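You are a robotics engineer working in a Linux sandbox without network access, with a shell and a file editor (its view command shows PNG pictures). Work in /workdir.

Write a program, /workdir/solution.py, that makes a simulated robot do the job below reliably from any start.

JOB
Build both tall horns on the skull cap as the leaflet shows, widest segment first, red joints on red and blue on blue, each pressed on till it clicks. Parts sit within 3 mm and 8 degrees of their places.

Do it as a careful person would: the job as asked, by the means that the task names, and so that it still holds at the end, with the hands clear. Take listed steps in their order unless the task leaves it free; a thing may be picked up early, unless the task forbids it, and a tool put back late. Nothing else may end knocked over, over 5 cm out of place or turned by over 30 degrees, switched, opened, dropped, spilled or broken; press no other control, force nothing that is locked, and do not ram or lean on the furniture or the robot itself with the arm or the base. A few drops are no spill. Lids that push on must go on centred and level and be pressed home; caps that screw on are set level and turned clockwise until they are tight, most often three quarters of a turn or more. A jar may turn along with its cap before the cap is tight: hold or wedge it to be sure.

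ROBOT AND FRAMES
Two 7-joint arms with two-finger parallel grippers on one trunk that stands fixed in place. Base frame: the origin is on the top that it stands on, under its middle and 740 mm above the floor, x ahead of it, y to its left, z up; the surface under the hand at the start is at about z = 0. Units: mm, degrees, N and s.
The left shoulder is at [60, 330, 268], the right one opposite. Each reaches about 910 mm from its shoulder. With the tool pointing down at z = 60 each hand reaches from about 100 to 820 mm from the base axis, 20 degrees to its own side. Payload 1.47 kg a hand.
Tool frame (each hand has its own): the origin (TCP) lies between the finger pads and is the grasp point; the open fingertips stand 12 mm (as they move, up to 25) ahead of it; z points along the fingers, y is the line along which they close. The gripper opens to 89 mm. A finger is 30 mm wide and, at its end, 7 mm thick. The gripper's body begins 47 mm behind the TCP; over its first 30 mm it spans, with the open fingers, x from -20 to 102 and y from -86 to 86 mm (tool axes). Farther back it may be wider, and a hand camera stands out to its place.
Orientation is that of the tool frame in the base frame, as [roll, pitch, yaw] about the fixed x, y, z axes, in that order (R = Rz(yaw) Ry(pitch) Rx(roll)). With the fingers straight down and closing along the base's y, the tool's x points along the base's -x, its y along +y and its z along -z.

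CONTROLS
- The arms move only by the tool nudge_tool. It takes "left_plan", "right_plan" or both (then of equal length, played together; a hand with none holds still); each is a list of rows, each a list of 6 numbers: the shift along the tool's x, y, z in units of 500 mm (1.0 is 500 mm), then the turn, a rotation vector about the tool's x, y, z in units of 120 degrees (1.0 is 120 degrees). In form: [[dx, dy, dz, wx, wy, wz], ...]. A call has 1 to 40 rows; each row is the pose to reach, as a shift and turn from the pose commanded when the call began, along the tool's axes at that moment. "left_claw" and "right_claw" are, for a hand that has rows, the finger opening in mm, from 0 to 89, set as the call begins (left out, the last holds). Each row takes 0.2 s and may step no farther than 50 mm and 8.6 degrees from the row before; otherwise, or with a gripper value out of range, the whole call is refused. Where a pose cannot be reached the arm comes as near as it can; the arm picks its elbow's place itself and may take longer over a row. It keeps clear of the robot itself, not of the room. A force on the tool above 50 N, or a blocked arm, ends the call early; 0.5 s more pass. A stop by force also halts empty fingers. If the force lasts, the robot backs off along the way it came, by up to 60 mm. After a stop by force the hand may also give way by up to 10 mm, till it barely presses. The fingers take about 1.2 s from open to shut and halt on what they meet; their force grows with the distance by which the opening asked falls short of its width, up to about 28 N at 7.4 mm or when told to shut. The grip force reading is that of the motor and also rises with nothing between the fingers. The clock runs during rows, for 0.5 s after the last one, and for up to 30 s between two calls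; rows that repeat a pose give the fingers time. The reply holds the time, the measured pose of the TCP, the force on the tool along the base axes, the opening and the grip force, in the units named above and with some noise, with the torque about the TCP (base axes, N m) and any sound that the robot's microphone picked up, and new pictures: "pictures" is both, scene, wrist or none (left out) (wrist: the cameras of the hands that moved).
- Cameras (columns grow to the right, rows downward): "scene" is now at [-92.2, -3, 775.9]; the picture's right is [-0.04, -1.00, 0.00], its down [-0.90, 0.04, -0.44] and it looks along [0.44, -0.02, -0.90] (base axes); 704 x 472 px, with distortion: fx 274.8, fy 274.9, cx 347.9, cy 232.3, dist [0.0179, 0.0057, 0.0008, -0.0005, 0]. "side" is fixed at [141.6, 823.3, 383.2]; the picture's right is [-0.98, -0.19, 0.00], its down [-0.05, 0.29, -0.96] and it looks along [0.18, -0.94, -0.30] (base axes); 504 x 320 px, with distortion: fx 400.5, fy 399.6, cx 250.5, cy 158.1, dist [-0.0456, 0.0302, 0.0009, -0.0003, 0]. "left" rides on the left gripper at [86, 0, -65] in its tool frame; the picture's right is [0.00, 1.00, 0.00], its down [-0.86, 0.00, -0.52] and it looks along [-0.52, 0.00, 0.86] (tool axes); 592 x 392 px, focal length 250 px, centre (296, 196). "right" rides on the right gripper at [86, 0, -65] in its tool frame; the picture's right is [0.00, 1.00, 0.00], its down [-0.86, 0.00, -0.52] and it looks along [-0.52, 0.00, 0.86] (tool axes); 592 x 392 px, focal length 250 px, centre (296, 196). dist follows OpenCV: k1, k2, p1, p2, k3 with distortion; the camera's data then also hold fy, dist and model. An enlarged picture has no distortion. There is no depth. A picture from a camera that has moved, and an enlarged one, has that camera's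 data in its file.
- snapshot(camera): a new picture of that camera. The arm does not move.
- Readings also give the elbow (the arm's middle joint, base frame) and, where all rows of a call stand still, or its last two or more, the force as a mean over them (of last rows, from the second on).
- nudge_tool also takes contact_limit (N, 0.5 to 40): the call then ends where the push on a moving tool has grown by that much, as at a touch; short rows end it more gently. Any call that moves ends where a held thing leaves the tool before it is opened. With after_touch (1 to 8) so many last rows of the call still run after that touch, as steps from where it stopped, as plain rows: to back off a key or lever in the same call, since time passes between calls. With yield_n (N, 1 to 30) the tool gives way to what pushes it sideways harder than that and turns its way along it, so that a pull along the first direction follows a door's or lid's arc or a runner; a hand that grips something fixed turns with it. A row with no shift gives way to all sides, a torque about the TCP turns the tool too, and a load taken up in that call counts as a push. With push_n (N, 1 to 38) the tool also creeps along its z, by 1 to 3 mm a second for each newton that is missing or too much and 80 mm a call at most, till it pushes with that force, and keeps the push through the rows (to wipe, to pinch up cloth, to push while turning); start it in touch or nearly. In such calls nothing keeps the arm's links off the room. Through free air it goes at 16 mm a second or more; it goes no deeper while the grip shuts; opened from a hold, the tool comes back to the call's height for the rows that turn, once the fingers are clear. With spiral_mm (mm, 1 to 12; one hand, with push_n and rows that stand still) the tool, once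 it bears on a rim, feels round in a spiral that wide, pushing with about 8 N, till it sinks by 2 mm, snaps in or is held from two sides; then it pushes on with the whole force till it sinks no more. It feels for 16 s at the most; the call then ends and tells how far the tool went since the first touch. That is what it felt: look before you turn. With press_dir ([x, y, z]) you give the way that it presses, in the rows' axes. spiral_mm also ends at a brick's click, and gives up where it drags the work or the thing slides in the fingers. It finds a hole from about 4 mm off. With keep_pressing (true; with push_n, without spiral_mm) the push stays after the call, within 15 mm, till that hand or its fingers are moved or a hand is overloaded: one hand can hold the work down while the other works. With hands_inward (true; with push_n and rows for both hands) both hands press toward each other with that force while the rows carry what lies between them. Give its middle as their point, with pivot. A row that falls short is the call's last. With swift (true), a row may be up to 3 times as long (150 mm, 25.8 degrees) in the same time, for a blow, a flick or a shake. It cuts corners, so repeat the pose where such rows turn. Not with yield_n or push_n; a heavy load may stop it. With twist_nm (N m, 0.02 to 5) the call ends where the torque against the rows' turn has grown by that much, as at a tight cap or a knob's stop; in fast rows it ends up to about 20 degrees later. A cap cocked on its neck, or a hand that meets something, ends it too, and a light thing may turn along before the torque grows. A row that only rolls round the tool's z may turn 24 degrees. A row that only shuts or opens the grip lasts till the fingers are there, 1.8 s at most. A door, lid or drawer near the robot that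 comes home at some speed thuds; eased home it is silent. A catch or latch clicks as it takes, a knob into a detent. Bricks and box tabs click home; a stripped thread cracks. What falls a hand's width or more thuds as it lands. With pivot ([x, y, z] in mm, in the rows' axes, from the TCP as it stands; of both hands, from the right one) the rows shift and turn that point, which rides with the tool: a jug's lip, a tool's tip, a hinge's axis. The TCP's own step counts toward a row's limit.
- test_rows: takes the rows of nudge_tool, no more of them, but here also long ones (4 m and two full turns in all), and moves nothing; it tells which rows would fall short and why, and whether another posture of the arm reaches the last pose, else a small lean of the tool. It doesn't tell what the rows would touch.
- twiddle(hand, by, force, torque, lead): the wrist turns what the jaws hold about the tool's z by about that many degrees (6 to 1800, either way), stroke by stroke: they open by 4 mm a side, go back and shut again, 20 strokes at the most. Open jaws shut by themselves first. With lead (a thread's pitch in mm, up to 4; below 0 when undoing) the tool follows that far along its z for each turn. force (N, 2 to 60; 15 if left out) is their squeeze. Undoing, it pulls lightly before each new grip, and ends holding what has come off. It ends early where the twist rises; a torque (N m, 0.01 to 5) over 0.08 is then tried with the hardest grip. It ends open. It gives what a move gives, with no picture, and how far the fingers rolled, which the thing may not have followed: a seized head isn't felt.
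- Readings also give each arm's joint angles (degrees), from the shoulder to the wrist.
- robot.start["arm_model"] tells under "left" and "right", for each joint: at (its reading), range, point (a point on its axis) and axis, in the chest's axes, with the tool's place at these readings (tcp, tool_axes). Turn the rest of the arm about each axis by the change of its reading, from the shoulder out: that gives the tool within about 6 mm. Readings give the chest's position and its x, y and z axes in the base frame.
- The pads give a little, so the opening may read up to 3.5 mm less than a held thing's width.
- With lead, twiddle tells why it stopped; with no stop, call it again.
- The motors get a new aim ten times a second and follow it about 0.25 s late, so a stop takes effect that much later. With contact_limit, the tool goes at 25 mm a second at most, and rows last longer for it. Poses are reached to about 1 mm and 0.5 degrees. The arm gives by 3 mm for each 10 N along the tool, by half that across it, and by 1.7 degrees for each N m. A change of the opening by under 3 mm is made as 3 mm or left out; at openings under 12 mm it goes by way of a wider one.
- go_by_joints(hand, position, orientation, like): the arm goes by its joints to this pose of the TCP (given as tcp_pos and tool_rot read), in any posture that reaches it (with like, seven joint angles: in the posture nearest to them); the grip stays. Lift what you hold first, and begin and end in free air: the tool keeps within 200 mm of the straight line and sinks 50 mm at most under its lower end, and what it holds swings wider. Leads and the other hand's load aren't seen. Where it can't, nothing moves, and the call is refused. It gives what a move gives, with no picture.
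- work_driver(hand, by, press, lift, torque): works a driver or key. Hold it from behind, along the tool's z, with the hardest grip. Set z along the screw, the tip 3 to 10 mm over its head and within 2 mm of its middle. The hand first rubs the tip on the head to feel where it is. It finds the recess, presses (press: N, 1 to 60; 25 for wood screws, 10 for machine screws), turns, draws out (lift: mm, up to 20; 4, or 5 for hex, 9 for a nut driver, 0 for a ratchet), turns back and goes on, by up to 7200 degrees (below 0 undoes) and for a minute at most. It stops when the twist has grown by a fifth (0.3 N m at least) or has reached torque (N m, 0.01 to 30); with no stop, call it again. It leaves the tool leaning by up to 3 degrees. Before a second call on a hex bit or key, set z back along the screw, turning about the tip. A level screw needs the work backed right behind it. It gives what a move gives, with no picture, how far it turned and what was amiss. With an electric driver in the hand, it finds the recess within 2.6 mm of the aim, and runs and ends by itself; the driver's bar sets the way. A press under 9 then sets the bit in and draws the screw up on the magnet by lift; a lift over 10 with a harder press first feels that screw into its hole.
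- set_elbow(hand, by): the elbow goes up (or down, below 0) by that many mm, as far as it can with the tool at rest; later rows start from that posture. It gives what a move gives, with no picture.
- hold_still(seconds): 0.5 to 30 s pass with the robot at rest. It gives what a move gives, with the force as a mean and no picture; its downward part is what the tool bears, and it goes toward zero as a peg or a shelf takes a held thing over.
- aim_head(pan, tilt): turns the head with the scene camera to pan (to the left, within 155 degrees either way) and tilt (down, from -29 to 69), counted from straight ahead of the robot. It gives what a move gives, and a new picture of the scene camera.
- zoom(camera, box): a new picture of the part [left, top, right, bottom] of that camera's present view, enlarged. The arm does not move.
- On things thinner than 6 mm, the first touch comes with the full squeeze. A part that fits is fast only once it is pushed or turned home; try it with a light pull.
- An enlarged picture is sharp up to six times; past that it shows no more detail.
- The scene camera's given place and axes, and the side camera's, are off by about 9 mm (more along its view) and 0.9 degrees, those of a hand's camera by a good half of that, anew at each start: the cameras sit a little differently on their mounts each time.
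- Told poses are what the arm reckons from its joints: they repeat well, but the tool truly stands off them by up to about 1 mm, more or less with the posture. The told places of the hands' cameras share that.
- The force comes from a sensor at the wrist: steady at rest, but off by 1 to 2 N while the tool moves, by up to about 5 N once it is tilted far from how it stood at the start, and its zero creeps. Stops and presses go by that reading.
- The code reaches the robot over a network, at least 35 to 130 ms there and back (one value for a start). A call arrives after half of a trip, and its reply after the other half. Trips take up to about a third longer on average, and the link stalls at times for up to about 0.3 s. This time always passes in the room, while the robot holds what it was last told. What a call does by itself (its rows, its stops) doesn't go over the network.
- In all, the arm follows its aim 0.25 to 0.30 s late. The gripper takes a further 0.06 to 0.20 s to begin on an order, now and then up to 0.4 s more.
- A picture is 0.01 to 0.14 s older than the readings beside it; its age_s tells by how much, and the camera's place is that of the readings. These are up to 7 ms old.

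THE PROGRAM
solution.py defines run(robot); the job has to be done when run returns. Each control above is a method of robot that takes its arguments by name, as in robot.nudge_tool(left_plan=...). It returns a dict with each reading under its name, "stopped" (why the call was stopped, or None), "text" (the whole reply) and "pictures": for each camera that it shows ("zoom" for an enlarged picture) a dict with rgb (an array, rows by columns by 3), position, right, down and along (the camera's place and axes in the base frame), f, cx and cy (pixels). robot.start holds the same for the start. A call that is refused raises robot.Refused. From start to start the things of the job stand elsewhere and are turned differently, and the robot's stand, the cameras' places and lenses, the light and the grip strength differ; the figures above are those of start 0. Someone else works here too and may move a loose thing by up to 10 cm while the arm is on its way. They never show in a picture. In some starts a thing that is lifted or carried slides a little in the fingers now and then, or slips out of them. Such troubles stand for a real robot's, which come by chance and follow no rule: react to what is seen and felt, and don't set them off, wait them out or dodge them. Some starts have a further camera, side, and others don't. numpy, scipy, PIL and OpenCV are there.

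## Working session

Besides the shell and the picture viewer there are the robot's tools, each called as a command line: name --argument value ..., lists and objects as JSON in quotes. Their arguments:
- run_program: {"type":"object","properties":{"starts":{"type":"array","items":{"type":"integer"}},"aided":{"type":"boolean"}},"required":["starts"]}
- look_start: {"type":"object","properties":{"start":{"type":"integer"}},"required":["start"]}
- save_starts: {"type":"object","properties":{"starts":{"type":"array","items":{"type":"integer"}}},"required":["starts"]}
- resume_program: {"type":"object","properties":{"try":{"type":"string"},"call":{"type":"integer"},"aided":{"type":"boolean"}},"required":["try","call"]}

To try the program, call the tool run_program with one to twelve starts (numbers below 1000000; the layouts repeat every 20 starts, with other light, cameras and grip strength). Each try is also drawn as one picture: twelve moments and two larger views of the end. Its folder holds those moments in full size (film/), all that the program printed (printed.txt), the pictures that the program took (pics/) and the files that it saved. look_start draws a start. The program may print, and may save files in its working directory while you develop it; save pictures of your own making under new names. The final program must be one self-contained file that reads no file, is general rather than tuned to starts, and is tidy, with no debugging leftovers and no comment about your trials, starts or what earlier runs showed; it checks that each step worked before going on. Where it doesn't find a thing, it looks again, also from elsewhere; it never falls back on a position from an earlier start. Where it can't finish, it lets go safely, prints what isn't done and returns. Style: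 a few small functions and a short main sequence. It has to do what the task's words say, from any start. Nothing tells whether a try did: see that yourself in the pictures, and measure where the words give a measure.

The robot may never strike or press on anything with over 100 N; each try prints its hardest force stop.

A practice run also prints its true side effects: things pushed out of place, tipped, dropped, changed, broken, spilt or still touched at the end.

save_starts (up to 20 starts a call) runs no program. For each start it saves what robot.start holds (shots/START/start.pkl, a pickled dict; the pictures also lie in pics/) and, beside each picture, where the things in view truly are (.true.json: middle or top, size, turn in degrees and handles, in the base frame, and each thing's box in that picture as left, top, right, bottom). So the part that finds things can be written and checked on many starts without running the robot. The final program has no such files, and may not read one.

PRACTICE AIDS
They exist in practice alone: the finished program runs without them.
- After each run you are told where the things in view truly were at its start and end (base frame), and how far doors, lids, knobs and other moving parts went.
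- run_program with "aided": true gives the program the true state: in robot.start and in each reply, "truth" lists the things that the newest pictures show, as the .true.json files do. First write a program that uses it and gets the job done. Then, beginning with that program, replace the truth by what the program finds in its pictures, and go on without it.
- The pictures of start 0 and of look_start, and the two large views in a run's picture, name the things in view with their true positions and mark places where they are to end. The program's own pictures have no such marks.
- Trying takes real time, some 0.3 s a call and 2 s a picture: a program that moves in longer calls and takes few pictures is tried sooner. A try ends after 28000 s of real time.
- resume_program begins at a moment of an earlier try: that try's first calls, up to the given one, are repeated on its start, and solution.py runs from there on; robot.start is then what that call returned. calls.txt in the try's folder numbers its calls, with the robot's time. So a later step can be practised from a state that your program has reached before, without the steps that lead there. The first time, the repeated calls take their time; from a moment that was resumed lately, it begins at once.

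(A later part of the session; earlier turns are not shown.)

```bash
cd /workdir && cat src/c_vision.py
```

```text
# ---------------------------------------------------------------- the parts and their pictures

AROUND = about(2, np.radians(np.arange(0, 360, 5)))[:, :, 0]
Patch = namedtuple("Patch", "middle radius sharpness")


class Shape:
    """The slice of a horn between two levels, with the joint on top; without height, that joint alone.

    Its origin is the middle of its foot, and x points to the flat that keys its joints.
    """

    def __init__(self, colour, low, high):
        z = np.linspace(low * RISE, high * RISE, 60 * (high - low) + 1)
        t = z / (8 * RISE)
        spine = np.c_[58 * t - 7.38 * np.sin(2 * np.pi * t), colour * 46 * t * t, z]
        smooth = 1.25 + 23.8 * (1 - t) ** 0.7
        ribs = np.abs(np.sin(np.pi * z / 9)) ** 0.73 * np.interp(z, [90, 170, 195, 205], [0.072, 0.08, 0.045, -0.08])
        self.colour, self.level, self.pointed = colour, low, high == 8
        self.spine, self.radii = spine - spine[0], smooth * (1 + ribs)
        self.top, self.face, self.peg = self.spine[-1], min(smooth[-1], 24.1), 0.42 * smooth[-1]
        self.flat, self.peg_height = 0.61 * self.peg, 9 if high < 4 else 8
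        # The patch of colour by which it is found, and that patch's middle.
        self.tint, self.anchor = (OCHRE, self.spine[38]) if self.pointed else (colour, self.top)

    def at(self, height):
        return np.array([np.interp(height, self.spine[:, 2], values) for values in self.spine.T])

    def holds(self, points, peg=True):
        z, local = points[..., 2], points - self.top
        x, y, r = (np.interp(z, self.spine[:, 2], values) for values in (*self.spine.T[:2], self.radii))
        body = (z > 0.12) & (z < self.top[2] - 0.12) & (np.hypot(points[..., 0] - x, points[..., 1] - y) < r - 0.12)
        below_top = self.peg_height - local[..., 2]
        return body | (peg and not self.pointed) & (local[..., 2] > 0) & (below_top > 0.12) & (local[..., 0] < self.flat - 0.12) & (
            norm(local[..., :2], axis=-1) < self.peg - 0.12 - np.maximum(CHAMFER - below_top, 0))

    def outline(self, eye):
        """Points and tangents of the body's outline."""
        height = self.spine[:, 2]
        skin = self.spine[:, None] + self.radii[:, None, None] * AROUND
        slope = np.gradient(self.radii, height)[:, None] + np.gradient(self.spine, height, axis=0) @ AROUND.T
        normal = AROUND - slope[..., None] * UP
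        facing = ((eye - skin) * normal).sum(-1)
        grid = np.dstack([skin, normal, facing])
        found = [np.c_[skin[0], np.cross(UP, AROUND)][facing[0] > 0]]
        for a, b in ((grid[:-1], grid[1:]), (grid[::2], np.roll(grid[::2], 1, 1))):
            a, b = (side[a[..., 6] * b[..., 6] < 0] for side in (a, b))
            graze = a + (b - a) * a[:, 6:] / (a[:, 6:] - b[:, 6:])
            found.append(np.c_[graze[:, :3], np.cross(graze[:, 3:6], eye - graze[:, :3])])
        found = np.concatenate(found)
        return found[~self.hides(found[:, :3], unit(found[:, :3] - eye))]

    def rims(self):
        """Points and tangents of the joint's edges."""
        circle = np.c_[AROUND, np.cross(UP, AROUND)]
        found = [circle * np.repeat([self.face, 1], 3)]
        for radius, z in ((self.peg, 0), (self.peg, self.peg_height - CHAMFER), (self.peg - CHAMFER, self.peg_height)):
            arc = circle[::2] * np.repeat([radius, 1], 3) + [0, 0, z, 0, 0, 0]
            found.append(arc[arc[:, 0] < self.flat])
            if z in (0, self.peg_height):
                half = 0.85 * np.sqrt(max(radius ** 2 - self.flat ** 2, 0))
                found.append([(self.flat, y, z, 0, 1, 0) for y in np.linspace(-half, half, int(10 * half) + 1)])
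        return np.concatenate(found) + np.r_[self.top, 0, 0, 0]

    def hides(self, points, directions):
        return self.holds(points[:, None] + directions[:, None] * np.arange(0.6, 50, 0.9)[:, None]).any(1)

    def edges(self, eye):
        """The edge points seen from the eye, and for each the direction across its edge."""
        found = np.concatenate(([self.outline(eye)] if self.top[2] else []) + ([] if self.pointed else [self.rims()]))
        sight = unit(eye - found[:, :3])
        seen = ~self.hides(found[:, :3], sight)
        return found[seen, :3], unit(np.cross(found[:, 3:], sight))[seen]


class Picture:
    """An enlarged picture and the pose of its camera (x right, y down, z along the view)."""

    def __init__(self, data, camera):
        self.rgb = cv2.GaussianBlur(cv2.medianBlur(data["rgb"], 5).astype(np.float32), (0, 0), 0.8)
        self.f, self.middle = data["f"], np.array([data["cx"], data["cy"]]) - 0.5
        self.camera, self.size = camera, np.array(self.rgb.shape[1::-1])

    def project(self, points):
        local = carry(inv(self.camera), points)
        return local[..., :2] / local[..., 2:] * self.f + self.middle

    def on_level(self, pixels, z):
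        rays = np.c_[(pixels - self.middle) / self.f, np.ones(len(pixels))] @ self.camera[:3, :3].T
        return place(self.camera) + rays * (z - self.camera[2, 3]) / rays[:, 2:]

    def colours(self, points):
        u, v = np.moveaxis(self.project(points).astype(np.float32), -1, 0)
        return cv2.remap(self.rgb, u, v, cv2.INTER_LINEAR, borderMode=cv2.BORDER_REPLICATE)

    def edges_near(self, points, across, reach):
        """How far from each point, within reach, an edge lies, and how distinct it is (0 to 1)."""
        step = 0.6 * norm(points.mean(0) - place(self.camera)) / self.f
        count = int(max(reach / step, 3)) + 3
        offsets = step * np.arange(-count, count + 1)
        profile = self.colours(points[:, None] + across[:, None] * offsets[:, None])
        change, level = profile[:, 4:] - profile[:, :-4], profile[:, 2:-2] + 25
        shade = change.sum(2, keepdims=True) / level.sum(2, keepdims=True)
        contrast = np.hypot(1.7 * shade[..., 0], 2.5 * norm(change - shade * level, axis=2) / level.mean(2))
        inner, before, after = contrast[:, 1:-1], contrast[:, :-2], contrast[:, 2:]
        peaks = np.where((inner > before) & (inner >= after), inner, 0)
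        at = np.arange(len(points)), (peaks ** 0.75 * np.exp(-0.7 * np.linspace(-1, 1, 2 * count - 5) ** 2)).argmax(1)
        between = 0.5 * (after - before) / np.maximum(2 * inner - before - after, 1e-6)
        inside = (np.abs(2 * self.project(points) - self.size) < self.size - 10).all(1)
        return offsets[3:-3][at[1]] + step * between[at].clip(-1, 1), inside * peaks[at] ** 2 / (peaks[at] ** 2 + 0.06 ** 2)


def fit(shape, guess, pictures, spread, reaches=(3, 2, 1.2, 0.7, 0.5)):
    """The pose that lays the shape's edges on those of the pictures, and how well they then match (0 to 1).

    The spread tells how far the guess may be off, along and about each of its axes.
    """
    pose, stiffness = guess, 1 / np.square(spread)
    for reach in reaches:
        rows = []
        for picture in pictures:
            points, across = shape.edges(carry(inv(pose), place(picture.camera)))
            found = picture.edges_near(carry(pose, points), across @ pose[:3, :3].T, reach)
            rows.append(np.c_[across, np.radians(np.cross(points, across)), np.transpose(found)])
        slopes, offsets, strength = np.split(np.concatenate(rows), [6, 7], 1)
        drift, step = inv(guess) @ pose, np.zeros((6, 1))
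        pull = (stiffness * np.r_[place(drift), turn_of(drift)])[:, None]
        for width in (1, 0.5, 0.3, 0.3):
            weights = strength / (1 + ((offsets - slopes @ step) / (width * reach)) ** 2)
            step = np.linalg.solve(slopes.T @ (weights * slopes) + np.diag(stiffness), slopes.T @ (weights * offsets) - pull)
        pose = pose @ frame(*step.reshape(2, 3))
    return pose, weights.mean()


def patches(picture, colour, z):
    """Each sharp, solid patch of a colour, taken to lie at height z."""
    pixel = norm(picture.on_level(picture.size[None] / 2, z) - place(picture.camera)) / picture.f
    tint = np.log(picture.rgb + 12) @ np.float32(TINTS[colour])
    if colour == OCHRE:
        tint = cv2.morphologyEx(tint, cv2.MORPH_TOPHAT, np.ones((int(32 / pixel),) * 2))
    slope = np.hypot(*np.gradient(tint))
    found = []
    for threshold in np.geomspace(0.08, 1.0, 16):
        for contour in cv2.findContours(np.uint8(tint > threshold), cv2.RETR_LIST, cv2.CHAIN_APPROX_NONE)[0]:
            pixels = contour[:, 0]
            if len(pixels) < 35 / pixel or pixels.min() == 0 or (pixels == picture.size - 1).any():
                continue
            rim = np.float32(picture.on_level(pixels, z)[:, :2])
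            area, x, y = (cv2.moments(rim)[key] for key in ("m00", "m10", "m01"))
            hull = 1.15 * cv2.contourArea(cv2.convexHull(rim)) if colour == OCHRE else 3.14 * cv2.minEnclosingCircle(rim)[1] ** 2
            if max(150, 0.72 * hull) < area < 2500 and tint[tuple(np.int32(pixels.mean(0))[::-1])] > threshold:
                sharpness = np.percentile(slope[pixels[:, 1], pixels[:, 0]], 25)
                found.append(Patch(np.array([x / area, y / area, z]), np.sqrt(area / np.pi) + pixel / 2, sharpness))
    return distinct(found)


def distinct(found):
    """Of patches that overlap, the clearest."""
    kept = []
    for patch in sorted(found, key=lambda patch: -patch.sharpness * patch.radius):
        if patch.sharpness > 0.008 and all(norm(patch.middle - o.middle) > max(patch.radius, o.radius) for o in kept):
            kept.append(patch)
    return kept


def recognise(shape, anchor, picture, spread, yaws=range(0, 360, 20)):
    """The best fit of a standing shape whose patch of colour lies at the anchor, whichever way it is turned."""
    tries = [fit(shape, upright(anchor, yaw) @ frame(-shape.anchor), [picture], spread, (4, 2.5, 1.5, 0.8)) for yaw in yaws]
    return fit(shape, max(tries, key=lambda found: found[1])[0], [picture], spread, (1.2, 0.7, 0.5))
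```

```bash
cd /workdir && cat src/d_site.py
```

```text
# ---------------------------------------------------------------- finding things

STANDING = (5, 5, 0.5, 0.3, 0.3, 15)        # how far a part that stands on a known level may be off
GOOD_MATCH, POOR_MATCH = 0.34, 0.2
HOVER = 80
# The tool's yaw, pitch and roll, and where the cap then lies in its camera's frame.
CAP_VIEWS = [(90, 0, 0, 0, 0, 260), (90, 20, 0, 0, 0, 180), (180, 0, 0, 60, -30, 180), (180, 0, 0, -60, -30, 180),
             (180, 15, 20, 0, 0, 200), (180, 15, -20, 0, 0, 200), (-90, 0, 0, 0, 0, 180)]


def part_shape(colour, level):
    return Shape(colour, level, level + 1 if level < TIP else 8)


def on_cap(colour, level):
    """Where the foot of a part belongs, in the cap's frame."""
    return upright((0, -colour * JOINT_SPACING / 2, 0), -90 * colour) @ frame(Shape(colour, 0, level).top)


def between(red, blue):
    """The pose midway between two joints, with y toward the red one."""
    dx, dy, _ = red - blue
    return upright((red + blue) / 2, np.degrees(np.arctan2(-dx, dy)))


class Site:
    """What is known about the board: the cap, the horns built so far and the loose parts."""

    def __init__(self, robot):
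        self.robot, self.room = robot, Room()
        right, left = self.hands = [Hand(robot, side, self.room) for side in ("right", "left")]
        right.other, left.other = left, right
        self.park()
        data = robot.aim_head(pan=0, tilt=64)["pictures"]["scene"]
        camera = np.r_[np.transpose([data[key] for key in ("right", "down", "along", "position")]), [[0, 0, 0, 1]]]
        self.head, self.correction = Picture(data, camera), camera
        self.board, self.cap, self.vacated = 10.0, None, None
        self.built, self.tried = {RED: 0, BLUE: 0}, Counter()

    def park(self):
        for hand in self.hands:
            hand.park()

    def seat(self, colour, level):
        return self.cap @ on_cap(colour, level)

    def survey(self, heights):
        """The patches of each colour that the head camera sees with the arms out of the way, taken to lie at these heights."""
        self.park()
        tiles = []
        for side in (1, -1):
            corners = self.head.project(np.array([(x, side * y, 30) for x in (80, 510) for y in (-50, 500)]))
            box = np.r_[corners.min(0), corners.max(0)].clip(0, np.tile(self.head.size, 2)).astype(int).tolist()
            tiles.append(Picture(self.robot.zoom(camera="scene", box=box)["pictures"]["zoom"], self.correction))
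        return {tint: distinct([patch for tile in tiles for patch in patches(tile, tint, z)]) for tint, z in heights.items()}

    def loose_parts(self):
        """Surveys the loose parts and notes them as obstacles."""
        seen = self.survey(dict.fromkeys(TINTS, self.board + RISE))
        horns = [place(self.seat(colour, level)) for colour, built in self.built.items() for level in range(built + 1 + (built > TIP))]
        eye = place(self.correction)
        taken = [eye + (point - eye) * (eye[2] - self.board - RISE) / (eye[2] - point[2]) for point in horns]
        for tint in (RED, BLUE, OCHRE):
            seen[tint] = [patch for patch in seen[tint] if patch.sharpness > 0.04
                          and all(norm(patch.middle - point) > (25 if tint else 35) for point in taken)]
            taken += [patch.middle for patch in seen[tint]]
        self.room.things = {tuple(patch.middle): (*patch.middle[:2], patch.radius + 8, self.board + (36 if tint else 54))
                            for tint in TINTS for patch in seen[tint]}
        self.note_horns()
        return seen

    def note_horns(self):
        for y in (-45, 0, 45):
            self.room.things["cap", y] = *carry(self.cap, np.array([0, y, 0]))[:2], 70, self.board + 23
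        for colour, built in self.built.items():
            self.room.things[colour, -1] = *place(self.seat(colour, 0))[:2], 30, self.cap[2, 3] + 9
            for level in range(built):
                shape = part_shape(colour, level)
                x, y, z = carry(self.seat(colour, level), shape.top / 2)
                self.room.things[colour, level] = x, y, shape.radii[0] + 8, z + shape.top[2] / 2 + 9

    def assign(self, options, opening):
        """Chooses a hand and one of the options, each a list of straight paths, and parks the other arm out of the way.

        A choice that has been made before for the same part gives way to the others.
        """
        best, choice = 3000, None
        for (option, paths), hand, park in product(options.items(), self.hands, range(len(PARKS))):
            first = paths[0][0]
            cost = norm(place(first) - hand.arm.shoulder) / 3 + 500 * norm(first[:2, 2]) + 15 * park + 90 * self.tried[hand, option]
            for path in paths:
                if cost < best:
                    cost += awkwardness(*hand.stations(path, opening, hand.other.balls(PARKS[park]))).min(initial=best)
            if cost < best:
                best, choice = cost, (hand, option, park)
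        if not choice:
            raise Trouble("no hand has room there")
        hand, option, park = choice
        self.tried[hand, option] += 1
        hand.other.park(park)
        return hand, option

    def view(self, point, half=45, height=HOVER):
        """A picture of a point from above, by whichever hand gets there best."""
        options = {(yaw, aside): [[pointing_down(point + height * UP, yaw) @ frame((-aside, 0, -aside / 4))]]
                   for aside, yaw in product((0, 80), range(0, 360, 45))}
        hand, option = self.assign(options, 89)
        hand.open_to(89)
        hand.travel(options[option][0], 89)
        return hand.look(point, half)

    def bare_joints(self):
        """The places of the red and the blue joint that are to be built on next, in the cap's frame."""
        return [place(on_cap(colour, level)) for colour, level in self.built.items()]

    def sight_joints(self):
        """Those joints as the head camera sees them."""
        joints = self.bare_joints()
        seen = self.survey({colour: self.board + JOINT_HEIGHT + joint[2] for colour, joint in zip(self.built, joints)})
        sizes = [norm(np.subtract(*joints))] + [Shape(colour, level, level).face for colour, level in self.built.items()]
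        pairs = [(np.abs(np.subtract(sizes, (norm(red.middle - blue.middle), red.radius, blue.radius))).sum(), red, blue)
                 for red, blue in product(seen[RED], seen[BLUE])]
        misfit, red, blue = min(pairs, key=lambda pair: pair[0], default=(np.inf, None, None))
        if misfit > 10:
            raise Trouble("the skull cap is not in sight")
        return red.middle, blue.middle

    def measure_joint(self, colour, picture):
        """The pose of a horn's bare joint."""
        level = self.built[colour]
        seat = self.seat(colour, level)
        found, match = fit(Shape(colour, level, level), seat, [picture], (5, 5, 0.2, 0.3, 0.3, 2), (5, 3, 2, 1.2, 0.7, 0.5))
        note("joint", place(inv(seat) @ found), turn_of(inv(seat) @ found), match)
        if match < GOOD_MATCH or apart(found, seat) > 8:
            raise Trouble("the joint is not where it was")
        return upright(place(found), yaw_of(found))

    def follow_cap(self):
        """Finds the cap anew by its horns' bare joints, in case that it has been moved."""
        known, joints = self.cap, between(*self.bare_joints())
        try:
            self.cap = between(*self.sight_joints()) @ inv(joints)
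            self.note_horns()
            measured = [self.measure_joint(colour, self.view(place(self.seat(colour, level)))) for colour, level in self.built.items()]
            self.cap = between(*map(place, measured)) @ inv(joints)
            self.cap[2, 3] = known[2, 3]
        except Trouble:
            self.cap = known
        note("follow", place(inv(known) @ self.cap), yaw_of(inv(known) @ self.cap))
        self.note_horns()

    def calibrate(self, hand):
        """Looks at the cap's joints from several sides to find both the cap and the place of the hand's camera."""
        sights = []
        for yaw, pitch, roll, *middle in CAP_VIEWS:
            pose = pointing_down((0, 0, 0), yaw * hand.arm.inboard, pitch, roll)
            pose[:3, 3] = place(self.cap) - carry(pose @ hand.mount, np.array(middle))
            if hand.stations([pose], 89, hand.other.balls())[1].max(initial=0) < 10:
                continue
            hand.travel([pose], 89)
            for colour in (RED, BLUE):
                joint, seat = Shape(colour, 0, 0), self.seat(colour, 0)
                picture = hand.look(place(seat), 42)
                eye = place(picture.camera)
                for patch in sorted(patches(picture, colour, seat[2, 3]), key=lambda patch: -patch.radius)[:1]:
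                    seat[:3, 3] = eye + (patch.middle - eye) * joint.face / patch.radius
                    found, match = fit(joint, seat, [picture], (5, 5, 10, 0.3, 0.3, 5))
                    if match > GOOD_MATCH:
                        sights.append((hand.pose, colour, carry(inv(picture.camera), place(found))))

        def solved(x):
            return hand.mount @ frame(x[:3], x[3:6]), self.cap @ upright(x[6:9], x[9])

        def misses(x):
            mount, cap = solved(x)
            offsets = [(carry(inv(tool @ mount) @ cap, place(on_cap(colour, 0))) - seen, unit(seen)) for tool, colour, seen in sights]
            return np.r_[np.ravel([offset - 0.7 * ray * (offset @ ray) for offset, ray in offsets]), x[:3] / 100, x[3:6] / 10]

        x = least_squares(misses, np.zeros(10), loss="soft_l1", f_scale=0.3).x
        note("calibrated", x, len(sights), np.abs(misses(x)).max())
        if len(sights) < 10 or np.abs(misses(x)).max() > 1.2:
            raise Trouble(f"the {hand.side} hand's views of the cap disagree")
        hand.mount, self.cap = solved(x)

    def find_cap(self, hand):
        """Measures the cap with a hand's camera, and sets the head camera's place right by it."""
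        self.cap = between(*self.sight_joints())
        seen = self.loose_parts()
        points = np.array([patch.middle for patch in seen[RED] + seen[BLUE]] + [place(self.cap)])
        self.room.widen(points[:, 1], 128)
        self.room.far = points[:, 0].max() + 52
        hand.open_to(89)
        self.calibrate(hand)
        self.board = self.cap[2, 3] - JOINT_HEIGHT
        red, blue = self.sight_joints()
        if apart(between(red, blue), self.cap) > 35:
            raise Trouble("the skull cap has been moved")
        self.correction = self.cap @ inv(between(red, blue)) @ self.correction
        self.correction[:3, 3] += (JOINT_SPACING / norm(red - blue) - 1) * (place(self.correction) - place(self.cap))

    def sightings(self, shape):
        """Places where a part may stand, the likeliest first: by the head camera, then by the hands' cameras."""
        def likeliest(found):
            if shape.pointed:
                return sorted(found, key=lambda patch: (carry(inv(self.cap), patch.middle)[1] * shape.colour > 0,
                                                        abs(patch.radius - 15) > 4, norm(patch.middle - place(self.cap))))
            return sorted([patch for patch in found if abs(patch.radius - shape.face) < 3.5],
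                          key=lambda patch: abs(patch.radius - shape.face))

        for count in (1, 1, 3):
            yield from likeliest(self.loose_parts()[shape.tint])[:count]
        for x, y in product((-70, 90), (-160, -290, 160, 290)):
            point = carry(self.cap, np.array([x, y * shape.colour, RISE - JOINT_HEIGHT]))
            with suppress(Trouble):
                yield from likeliest(patches(self.view(point, 110, 170), shape.tint, point[2]))[:1]

    def locate(self, shape):
        """The pose of a loose part."""
        for sighting in self.sightings(shape):
            with suppress(Trouble):
                picture = self.view(sighting.middle)
                found = patches(picture, shape.tint, self.board + shape.anchor[2])
                for patch in sorted(found, key=lambda patch: -patch.sharpness * patch.radius)[:2]:
                    pose, match = recognise(shape, patch.middle, picture, STANDING)
                    note("locate", sighting.middle, sighting.radius, patch.radius, place(pose), yaw_of(pose), match)
                    if match > GOOD_MATCH:
                        return pose
        raise Trouble("it is not to be found")
```

```bash
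cd /workdir && cat src/e_task.py; cat dev/log.py; cat dev/resume.py; cat dev/boot.py
```

```text
# ---------------------------------------------------------------- the job

def opening_for(shape):
    return 2 * shape.radii[0] + 16


def grips_on(shape):
    """Poses of the part in the tool frame, by the tool's slant: the pads lie along its lean, low on its flanks."""
    grips = {}
    for (slant, toward), side in product([(0, 0), *product((16, 28), range(0, 360, 45))], (1, -1)):
        z = (upright((0, 0, 0), toward) @ frame(turn=(0, 180 + slant, 0)))[:3, 2]
        y = side * unit(np.cross(shape.spine[60], z))
        tool = np.eye(4)
        tool[:3, :3] = np.c_[np.cross(y, z), y, z]
        height = 3.5 + np.abs(tool[2, :2]) @ [15, opening_for(shape) / 2 + 4]
        tool[:3, 3] = shape.at(height + 3) - 3 * UP
        if height < (4 if shape.pointed else 17):
            grips[slant, toward, side] = inv(backed(tool, FINGERTIPS))
    return grips


def approach(hand, shape, part, grip):
    """Brings the open fingers down round a part, measuring it on the way; returns its pose."""
    pictures, above = [], shape.top[2] + 8
    for stage in ("high", "close", "between the fingers"):
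        if stage != "high" and not hand.go(backed(part @ inv(grip), above), rest=2):
            raise Trouble("the fingers do not get to it")
        if stage == "between the fingers" and hand.touch(part @ inv(grip), 6):
            raise Trouble("the fingers meet something")
        pictures.append(hand.look(carry(part, shape.top / 2), 40))
        before, (part, match) = part, fit(shape, part, pictures, STANDING)
        last = fit(shape, part, pictures[-1:], STANDING, (0.5,))[1]
        note("pick", hand.side, stage, place(part), yaw_of(part), match, last, truth=(shape, part))
        if last < POOR_MATCH or apart(part, before) > 5:
            raise Trouble("it has been moved")
    return part


def pick(site, shape):
    """Finds a part and lifts it; returns the hand that holds it."""
    part, seat = site.locate(shape), site.seat(shape.colour, shape.level)
    grips, opening = grips_on(shape), opening_for(shape)
    options = {way: [[backed(part @ inv(grip), HOVER), part @ inv(grip)], [raised(seat @ inv(grip), HOVER), seat @ inv(grip)]]
               for way, grip in grips.items()}
    hand, way = site.assign(options, opening)
    note("way", hand.side, way)
    hand.open_to(opening)
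    hand.travel(options[way][0], opening)
    part = approach(hand, shape, part, grips[way])
    grip = inv(hand.pose) @ part
    grip[1, 3] -= carry(grip @ inv(grips[way]), FINGERTIPS * UP)[1]         # the jaws centre it
    hand.open_to(0)
    if not 2 * shape.radii[:60].min() - 4 < hand.read("width") < 2 * shape.radii.max() + 2:
        hand.open_to(opening)
        raise Trouble("the fingers did not shut on it")
    hand.grip, site.vacated = grip, part
    for name in site.room.near(carry(part, shape.anchor)):
        del site.room.things[name]
    hand.shift(HOVER * UP, step=20)
    check_grip(hand, shape)
    return hand


def check_grip(hand, shape):
    """Measures the held part's pose in the fingers anew."""
    if hand.read("width") < shape.radii[0]:
        hand.grip = None
        raise Trouble("it slipped out of the fingers")
    pictures = [hand.look(carry(hand.grip, shape.top / 2), 40, tool=np.eye(4))]
    firm = fit(shape, hand.grip, pictures, (1, 1, 0.2, 0.3, 0.3, 1))
    slid = fit(shape, hand.grip, pictures, (5,) * 6, (7, 5, 3, 2, 1.2, 0.7, 0.5))
    for found in (firm, slid):
        note("  in hand", place(inv(hand.grip) @ found[0]), turn_of(inv(hand.grip) @ found[0]), found[1], truth=(shape, hand.pose @ found[0]))
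    grip, match = slid if slid[1] > 1.2 * firm[1] else firm
    if match < POOR_MATCH:
        raise Trouble("it does not sit well in the fingers")
    hand.grip = grip


def tool_for(hand, spot, height=0):
    """The tool's pose that has the held part at a height over a spot."""
    return raised(spot @ inv(hand.grip), height)


def carry_over(hand, shape, spot):
    hand.travel([tool_for(hand, spot, HOVER), tool_for(hand, spot)], opening_for(shape))


def let_go(hand, shape):
    hand.open_to(opening_for(shape))
    hand.grip = None
    hand.go(backed(hand.pose, HOVER), step=20, rest=3)


def set_on(site, hand, shape):
    """Slides the held part over its peg, presses it as hard as the grip allows and lets go; returns where it sits."""
    carry_over(hand, shape, site.seat(shape.colour, shape.level))
    check_grip(hand, shape)
    seat = site.measure_joint(shape.colour, hand.look(place(site.seat(shape.colour, shape.level)), 36))
    for last in (False, False, True):
        hand.go(tool_for(hand, seat, 20), step=20, rest=2)
        check_grip(hand, shape)
        hand.go(tool_for(hand, seat, 13), rest=3)
        hand.snapped, rest_force, lowest = False, hand.read("wrist_force"), tool_for(hand, seat, -3)
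        hand.touch(lowest, 4)
        note("touch", place(inv(seat) @ hand.pose @ hand.grip), hand.read("wrist_force") - rest_force)
        hand.press(lowest, 10, rest_force)
        note("eased", place(inv(seat) @ hand.pose @ hand.grip), hand.snapped)
        if last or hand.pose[2, 3] < tool_for(hand, seat, 5.7)[2, 3]:
            hand.press(lowest, 43, rest_force)
            note("pressed", place(inv(seat) @ hand.pose @ hand.grip), hand.snapped)
            if hand.snapped or not shape.pointed and hand.pose[2, 3] < tool_for(hand, seat, 2)[2, 3]:
                let_go(hand, shape)
                return seat
    raise Trouble("it does not go over its peg")


def press_home(hand, shape, seat):
    """Presses a segment with the shut fingertips, as nearly over its socket as its own peg allows."""
    lean = shape.top * [1, 1, 0]
    on_peg = norm(lean) < shape.peg - 2
    spot = RISE * UP + (shape.peg_height * UP if on_peg else lean - unit(lean) * (shape.peg + 16.5))
    x, y, _ = seat[:3, :3] @ lean
    tool = max((pointing_down(carry(seat, spot + 23 * UP), np.degrees(np.arctan2(y, x)) + turn) for turn in (0, 180)),
               key=lambda tool: tool[:3, 0] @ hand.pose[:3, 0])
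    hand.go(raised(tool, 22), claw=0, rest=5)
    rest_force = hand.read("wrist_force")
    hand.touch(raised(tool, -4), 3)
    hand.press(raised(tool, -5), 45, rest_force)
    note("pressed home", place(inv(tool) @ hand.pose), hand.snapped)
    hand.shift(50 * UP, step=20)
    hand.open_to(89)


def sits(shape, seat, picture):
    found, match = fit(shape, seat, [picture], STANDING)
    note("sits", place(inv(seat) @ found), turn_of(inv(seat) @ found), match, truth=(shape, seat))
    return match > POOR_MATCH and apart(found, seat) < 3


def clear_hands(site, shape):
    """Lifts the hands off the work, and stands a part that is still held back on the board."""
    for hand in site.hands:
        if hand.grip is not None and hand.read("width") > shape.radii[0]:
            hand.shift(40 * UP, step=20)
            carry_over(hand, shape, site.vacated)
            hand.go(tool_for(hand, site.vacated, 20), step=20)
            hand.touch(tool_for(hand, site.vacated, -10), 3)
            let_go(hand, shape)
        elif hand.pose[2, 3] < site.board + 100:
            hand.go(backed(hand.pose, HOVER), step=20)
        hand.grip = None


def bring(site, shape):
    """Gets a part onto its horn, beginning anew where a step goes wrong; returns the hand and the seat."""
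    site.tried.clear()
    for _ in range(6):
        try:
            hand = pick(site, shape)
            return hand, set_on(site, hand, shape)
        except Trouble as trouble:
            print(f"{name_of(shape)}: {trouble}; beginning anew")
            note("TROUBLE", trouble)
            clear_hands(site, shape)
            site.follow_cap()
    raise Trouble("it could not be brought to its place")


def add(site, shape):
    """Builds one part on."""
    note("PART", shape.level, shape.colour)
    hand, seat = bring(site, shape)
    for _ in range(3):
        if not hand.snapped:
            press_home(hand, shape, seat)
    if not hand.snapped:
        raise Trouble("it does not click")
    if not sits(shape, seat, hand.look(carry(seat, shape.top / 2), 42)):
        raise Trouble("it does not sit in its place")
    site.built[shape.colour] += 1
    site.note_horns()


def name_of(shape):
    return f"{NAMES[shape.colour]} " + ("tip" if shape.pointed else f"segment {shape.level + 1}")


def find_cap(site, hand):
    for _ in range(3):
        with suppress(Trouble):
            return site.find_cap(hand)
    site.find_cap(hand)


def run(robot):
    to_do = [part_shape(colour, level) for level in range(TIP + 1) for colour in (RED, BLUE)]
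    site = Site(robot)
    try:
        for hand in site.hands:
            find_cap(site, hand)
            note("cap", place(site.cap), yaw_of(site.cap))
        while to_do:
            add(site, to_do[0])
            del to_do[0]
        print("Both horns are built; every part has clicked.")
    except (Trouble, robot.Refused) as trouble:
        print(f"Stopped at the {name_of(to_do[0])}: {trouble}. Not done: {', '.join(map(name_of, to_do))}.")
        with suppress(Trouble, robot.Refused):
            clear_hands(site, to_do[0])
    with suppress(Trouble, robot.Refused):
        site.park()


import pickle, time, json, traceback
np.set_printoptions(suppress=True,precision=1,linewidth=250,sign=' ')
ROBOT=None
def fmt(a):
    if isinstance(a,(float,np.floating)): return '%.2f'%a
    return str(a)
def note(*a,truth=None):
    t=''
    if truth and ROBOT.aided:
        shape,pose=truth
        T=[u for u in ROBOT.robot.snapshot(camera=ROBOT.side).get('truth',[]) if 'jointed' in u['name']] if 0 else [u for u in ROBOT.truth if 'jointed' in u['name']]
        c=carry(pose,shape.top/2+4*UP*(not shape.pointed))
        if T:
            u=min(T,key=lambda u:norm(u['centre']-c))
            t=f"| true {u['centre']} yaw err {(yaw_of(pose)-u['yaw']-180*(shape.colour<0)+180)%360-180:.1f} tilt {u.get('tilt')} z {u['foot_top_z']}"
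    line=' '.join(fmt(x) for x in a)+' '+t
    print(f'[{ROBOT.n}]',line,file=ROBOT.g,flush=True); print('   #',line,file=ROBOT.f,flush=True)
class Logged:
    def __init__(s, robot):
        s.robot=robot; s.start=robot.start; s.Refused=robot.Refused; s.n=0; s.f=open('log.txt','w'); s.g=open('notes.txt','w'); s.last=robot.start; s.truth=robot.start.get('truth'); s.aided=bool(s.truth); s.pics=[]
    def __getattr__(s,name):
        def call(**a):
            s.n+=1; side=s.side=a.get('hand') or ('left' if 'left_plan' in a or a.get('camera')=='left' else 'right')
            args={k:(np.round(np.array(v[-1])*[500,500,500,120,120,120],1).tolist()+[len(v)] if k.endswith('plan') else np.round(v,1).tolist() if isinstance(v,list) else v) for k,v in a.items()}
            try: r=getattr(s.robot,name)(**a)
            except s.Refused as e:
                s.n-=1; print('REFUSED',name,args,e,file=s.f,flush=True); raise
            if r.get('truth'): s.truth=r['truth']
            if name=='zoom':
                s.lastpic=r['pictures']['zoom']; s.lastpic['n']=s.n; print(s.n,name,args,file=s.f,flush=True); return r
            s.last=r
            extra=[l for l in r['text'].split('\n') if not l.startswith(('left_','right_','clock','chest','head','left joints','right joints'))]
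            if any('thud' in l or 'left the' in l or 'blocked' in l for l in extra): print(f'[{s.n}] EVENT',extra,file=s.g,flush=True)
            if any('snap' in l for l in extra): print(f'[{s.n}] SNAP between',s.force,r[side+'_wrist_force'],file=s.g,flush=True)
            s.force=r[side+'_wrist_force']
            print(s.n,name,args,'->',r['clock'],r[side+'_tcp_pos'],r[side+'_tool_rot'],'F',r[side+'_wrist_force'],'M',r[side+'_moment'],'w',r[side+'_width'],'q',np.round(r[side+'_joint angles']).astype(int).tolist(),extra,file=s.f,flush=True)
            return r
        return call
_init=Picture.__init__
def _keep(self,data,camera):
    _init(self,data,camera)
    if ROBOT and 'n' in data: ROBOT.pics.append(dict(n=data['n'],f=data['f'],cx=data['cx'],cy=data['cy'],camera=camera.copy(),truth=ROBOT.truth,rgb=cv2.imencode('.jpg',data['rgb'][...,::-1],[1,96,cv2.IMWRITE_JPEG_SAMPLING_FACTOR,cv2.IMWRITE_JPEG_SAMPLING_FACTOR_444])[1]))
Picture.__init__=_keep
_run=run
def run(robot):
    global ROBOT
    ROBOT=Logged(robot)
    try: _run(ROBOT)
    finally:
        pickle.dump(ROBOT.pics,open('data.pkl','wb')); print('calls',ROBOT.n,'clock',ROBOT.last['clock'])
"""usage: python dev/resume.py RUN CALL RED BLUE body.py -> solution.py that restores the site's state"""
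import sys,os
exec(open('/workdir/dev/boot.py').read())
run_,call,red,blue,body=sys.argv[1:6]
D=load(run_); folder=glob.glob(f'/workdir/runs/{run_}*')[0]
names={}
for l in open(folder+'/log.txt'):
    p=l.split()
    if len(p)>3 and p[1]=='zoom': names[int(p[0])]=p[3].strip("',")
mounts={}
for n,z in D.items():
    if names[n]!='scene' and norm(place(z['camera'])-[86,0,-65])<15: mounts[names[n]]=z['camera'].tolist()
corr=[z['camera'].tolist() for n,z in D.items() if names[n]=='scene' and n<=int(call)][-1]
import re
l=[l for l in open(folder+'/notes.txt') if '] cap [' in l][-1]
v=[float(x) for x in re.findall(r'-?\d+\.?\d*',l.split('cap')[1])]
state=f'''
def restored(robot):
    s=Site.__new__(Site); s.robot,s.room=robot,Room()
    r,l=s.hands=[Hand(robot,k,s.room) for k in ('right','left')]; r.other,l.other=l,r
    M={mounts}
    for h in s.hands: h.mount=np.array(M[h.side])
    data=robot.aim_head(pan=0,tilt=64)["pictures"]["scene"]
    camera=np.r_[np.transpose([data[key] for key in ("right", "down", "along", "position")]), [[0, 0, 0, 1]]]
    s.head,s.correction=Picture(data,camera),np.array({corr})
    s.cap=upright({v[:3]},{v[3]}); s.board={v[2]}-46; s.built={{RED:{red},BLUE:{blue}}}; s.tried=Counter()
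    s.room.far=s.cap[0,3]+157; s.room.widen(s.cap[1,3]+np.array([-325,330]),128); s.room.things={{}}; s.note_horns()
    return s
'''
src=''.join(open(f'/workdir/src/{f}.py').read() for f in ('a_head','b_arm','c_vision','d_site','e_task'))
open('/workdir/solution.py','w').write(src+state+open(body).read()+open('/workdir/dev/log.py').read())
import pickle,glob,json,time,sys
for f in ('src/a_head','src/b_arm','src/c_vision','src/d_site','src/e_task','dev/mont','dev/mock2'): exec(open('/workdir/'+f+'.py').read())
np.set_printoptions(suppress=True,precision=2,linewidth=190)
NOMINAL=frame((86, 0, -65), (0, -31.2, 0)) @ frame(turn=(0, 0, 90))
def note(*a,truth=None): print(*a)
def overlay(pic,shape,pose,im=None):
    im=pic.rgb.clip(0,255).astype(np.uint8) if im is None else im
    P,_=shape.edges(carry(inv(pose),place(pic.camera)))
    for p in pic.project(carry(pose,P)): cv2.circle(im,(int(p[0]*8),int(p[1]*8)),9,(0,255,0),-1,cv2.LINE_AA,3)
    return im
def load(run):
    D={}
    for z in pickle.load(open(glob.glob(f'/workdir/runs/{run}*/data.pkl')[0],'rb')):
        z['rgb']=cv2.imdecode(z['rgb'],1)[...,::-1].copy(); D[z['n']]=z
    return D
def pic(z): return Picture(z,z['camera'])
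def fake_site(start,cap,built,tiles=None):
    s=Site.__new__(Site); s.robot=Mock(start); s.room=Room()
    r,l=s.hands=[Hand(s.robot,k,s.room) for k in ('right','left')]; r.other,l.other=l,r
    s.cap=cap; s.board=cap[2,3]-46; s.built=built
    if tiles:
        s.correction=tiles[0]['camera']
        s.survey=lambda H:{t:distinct([p for tile in tiles for p in patches(pic(tile),t,z)]) for t,z in H.items()}
    return s
```

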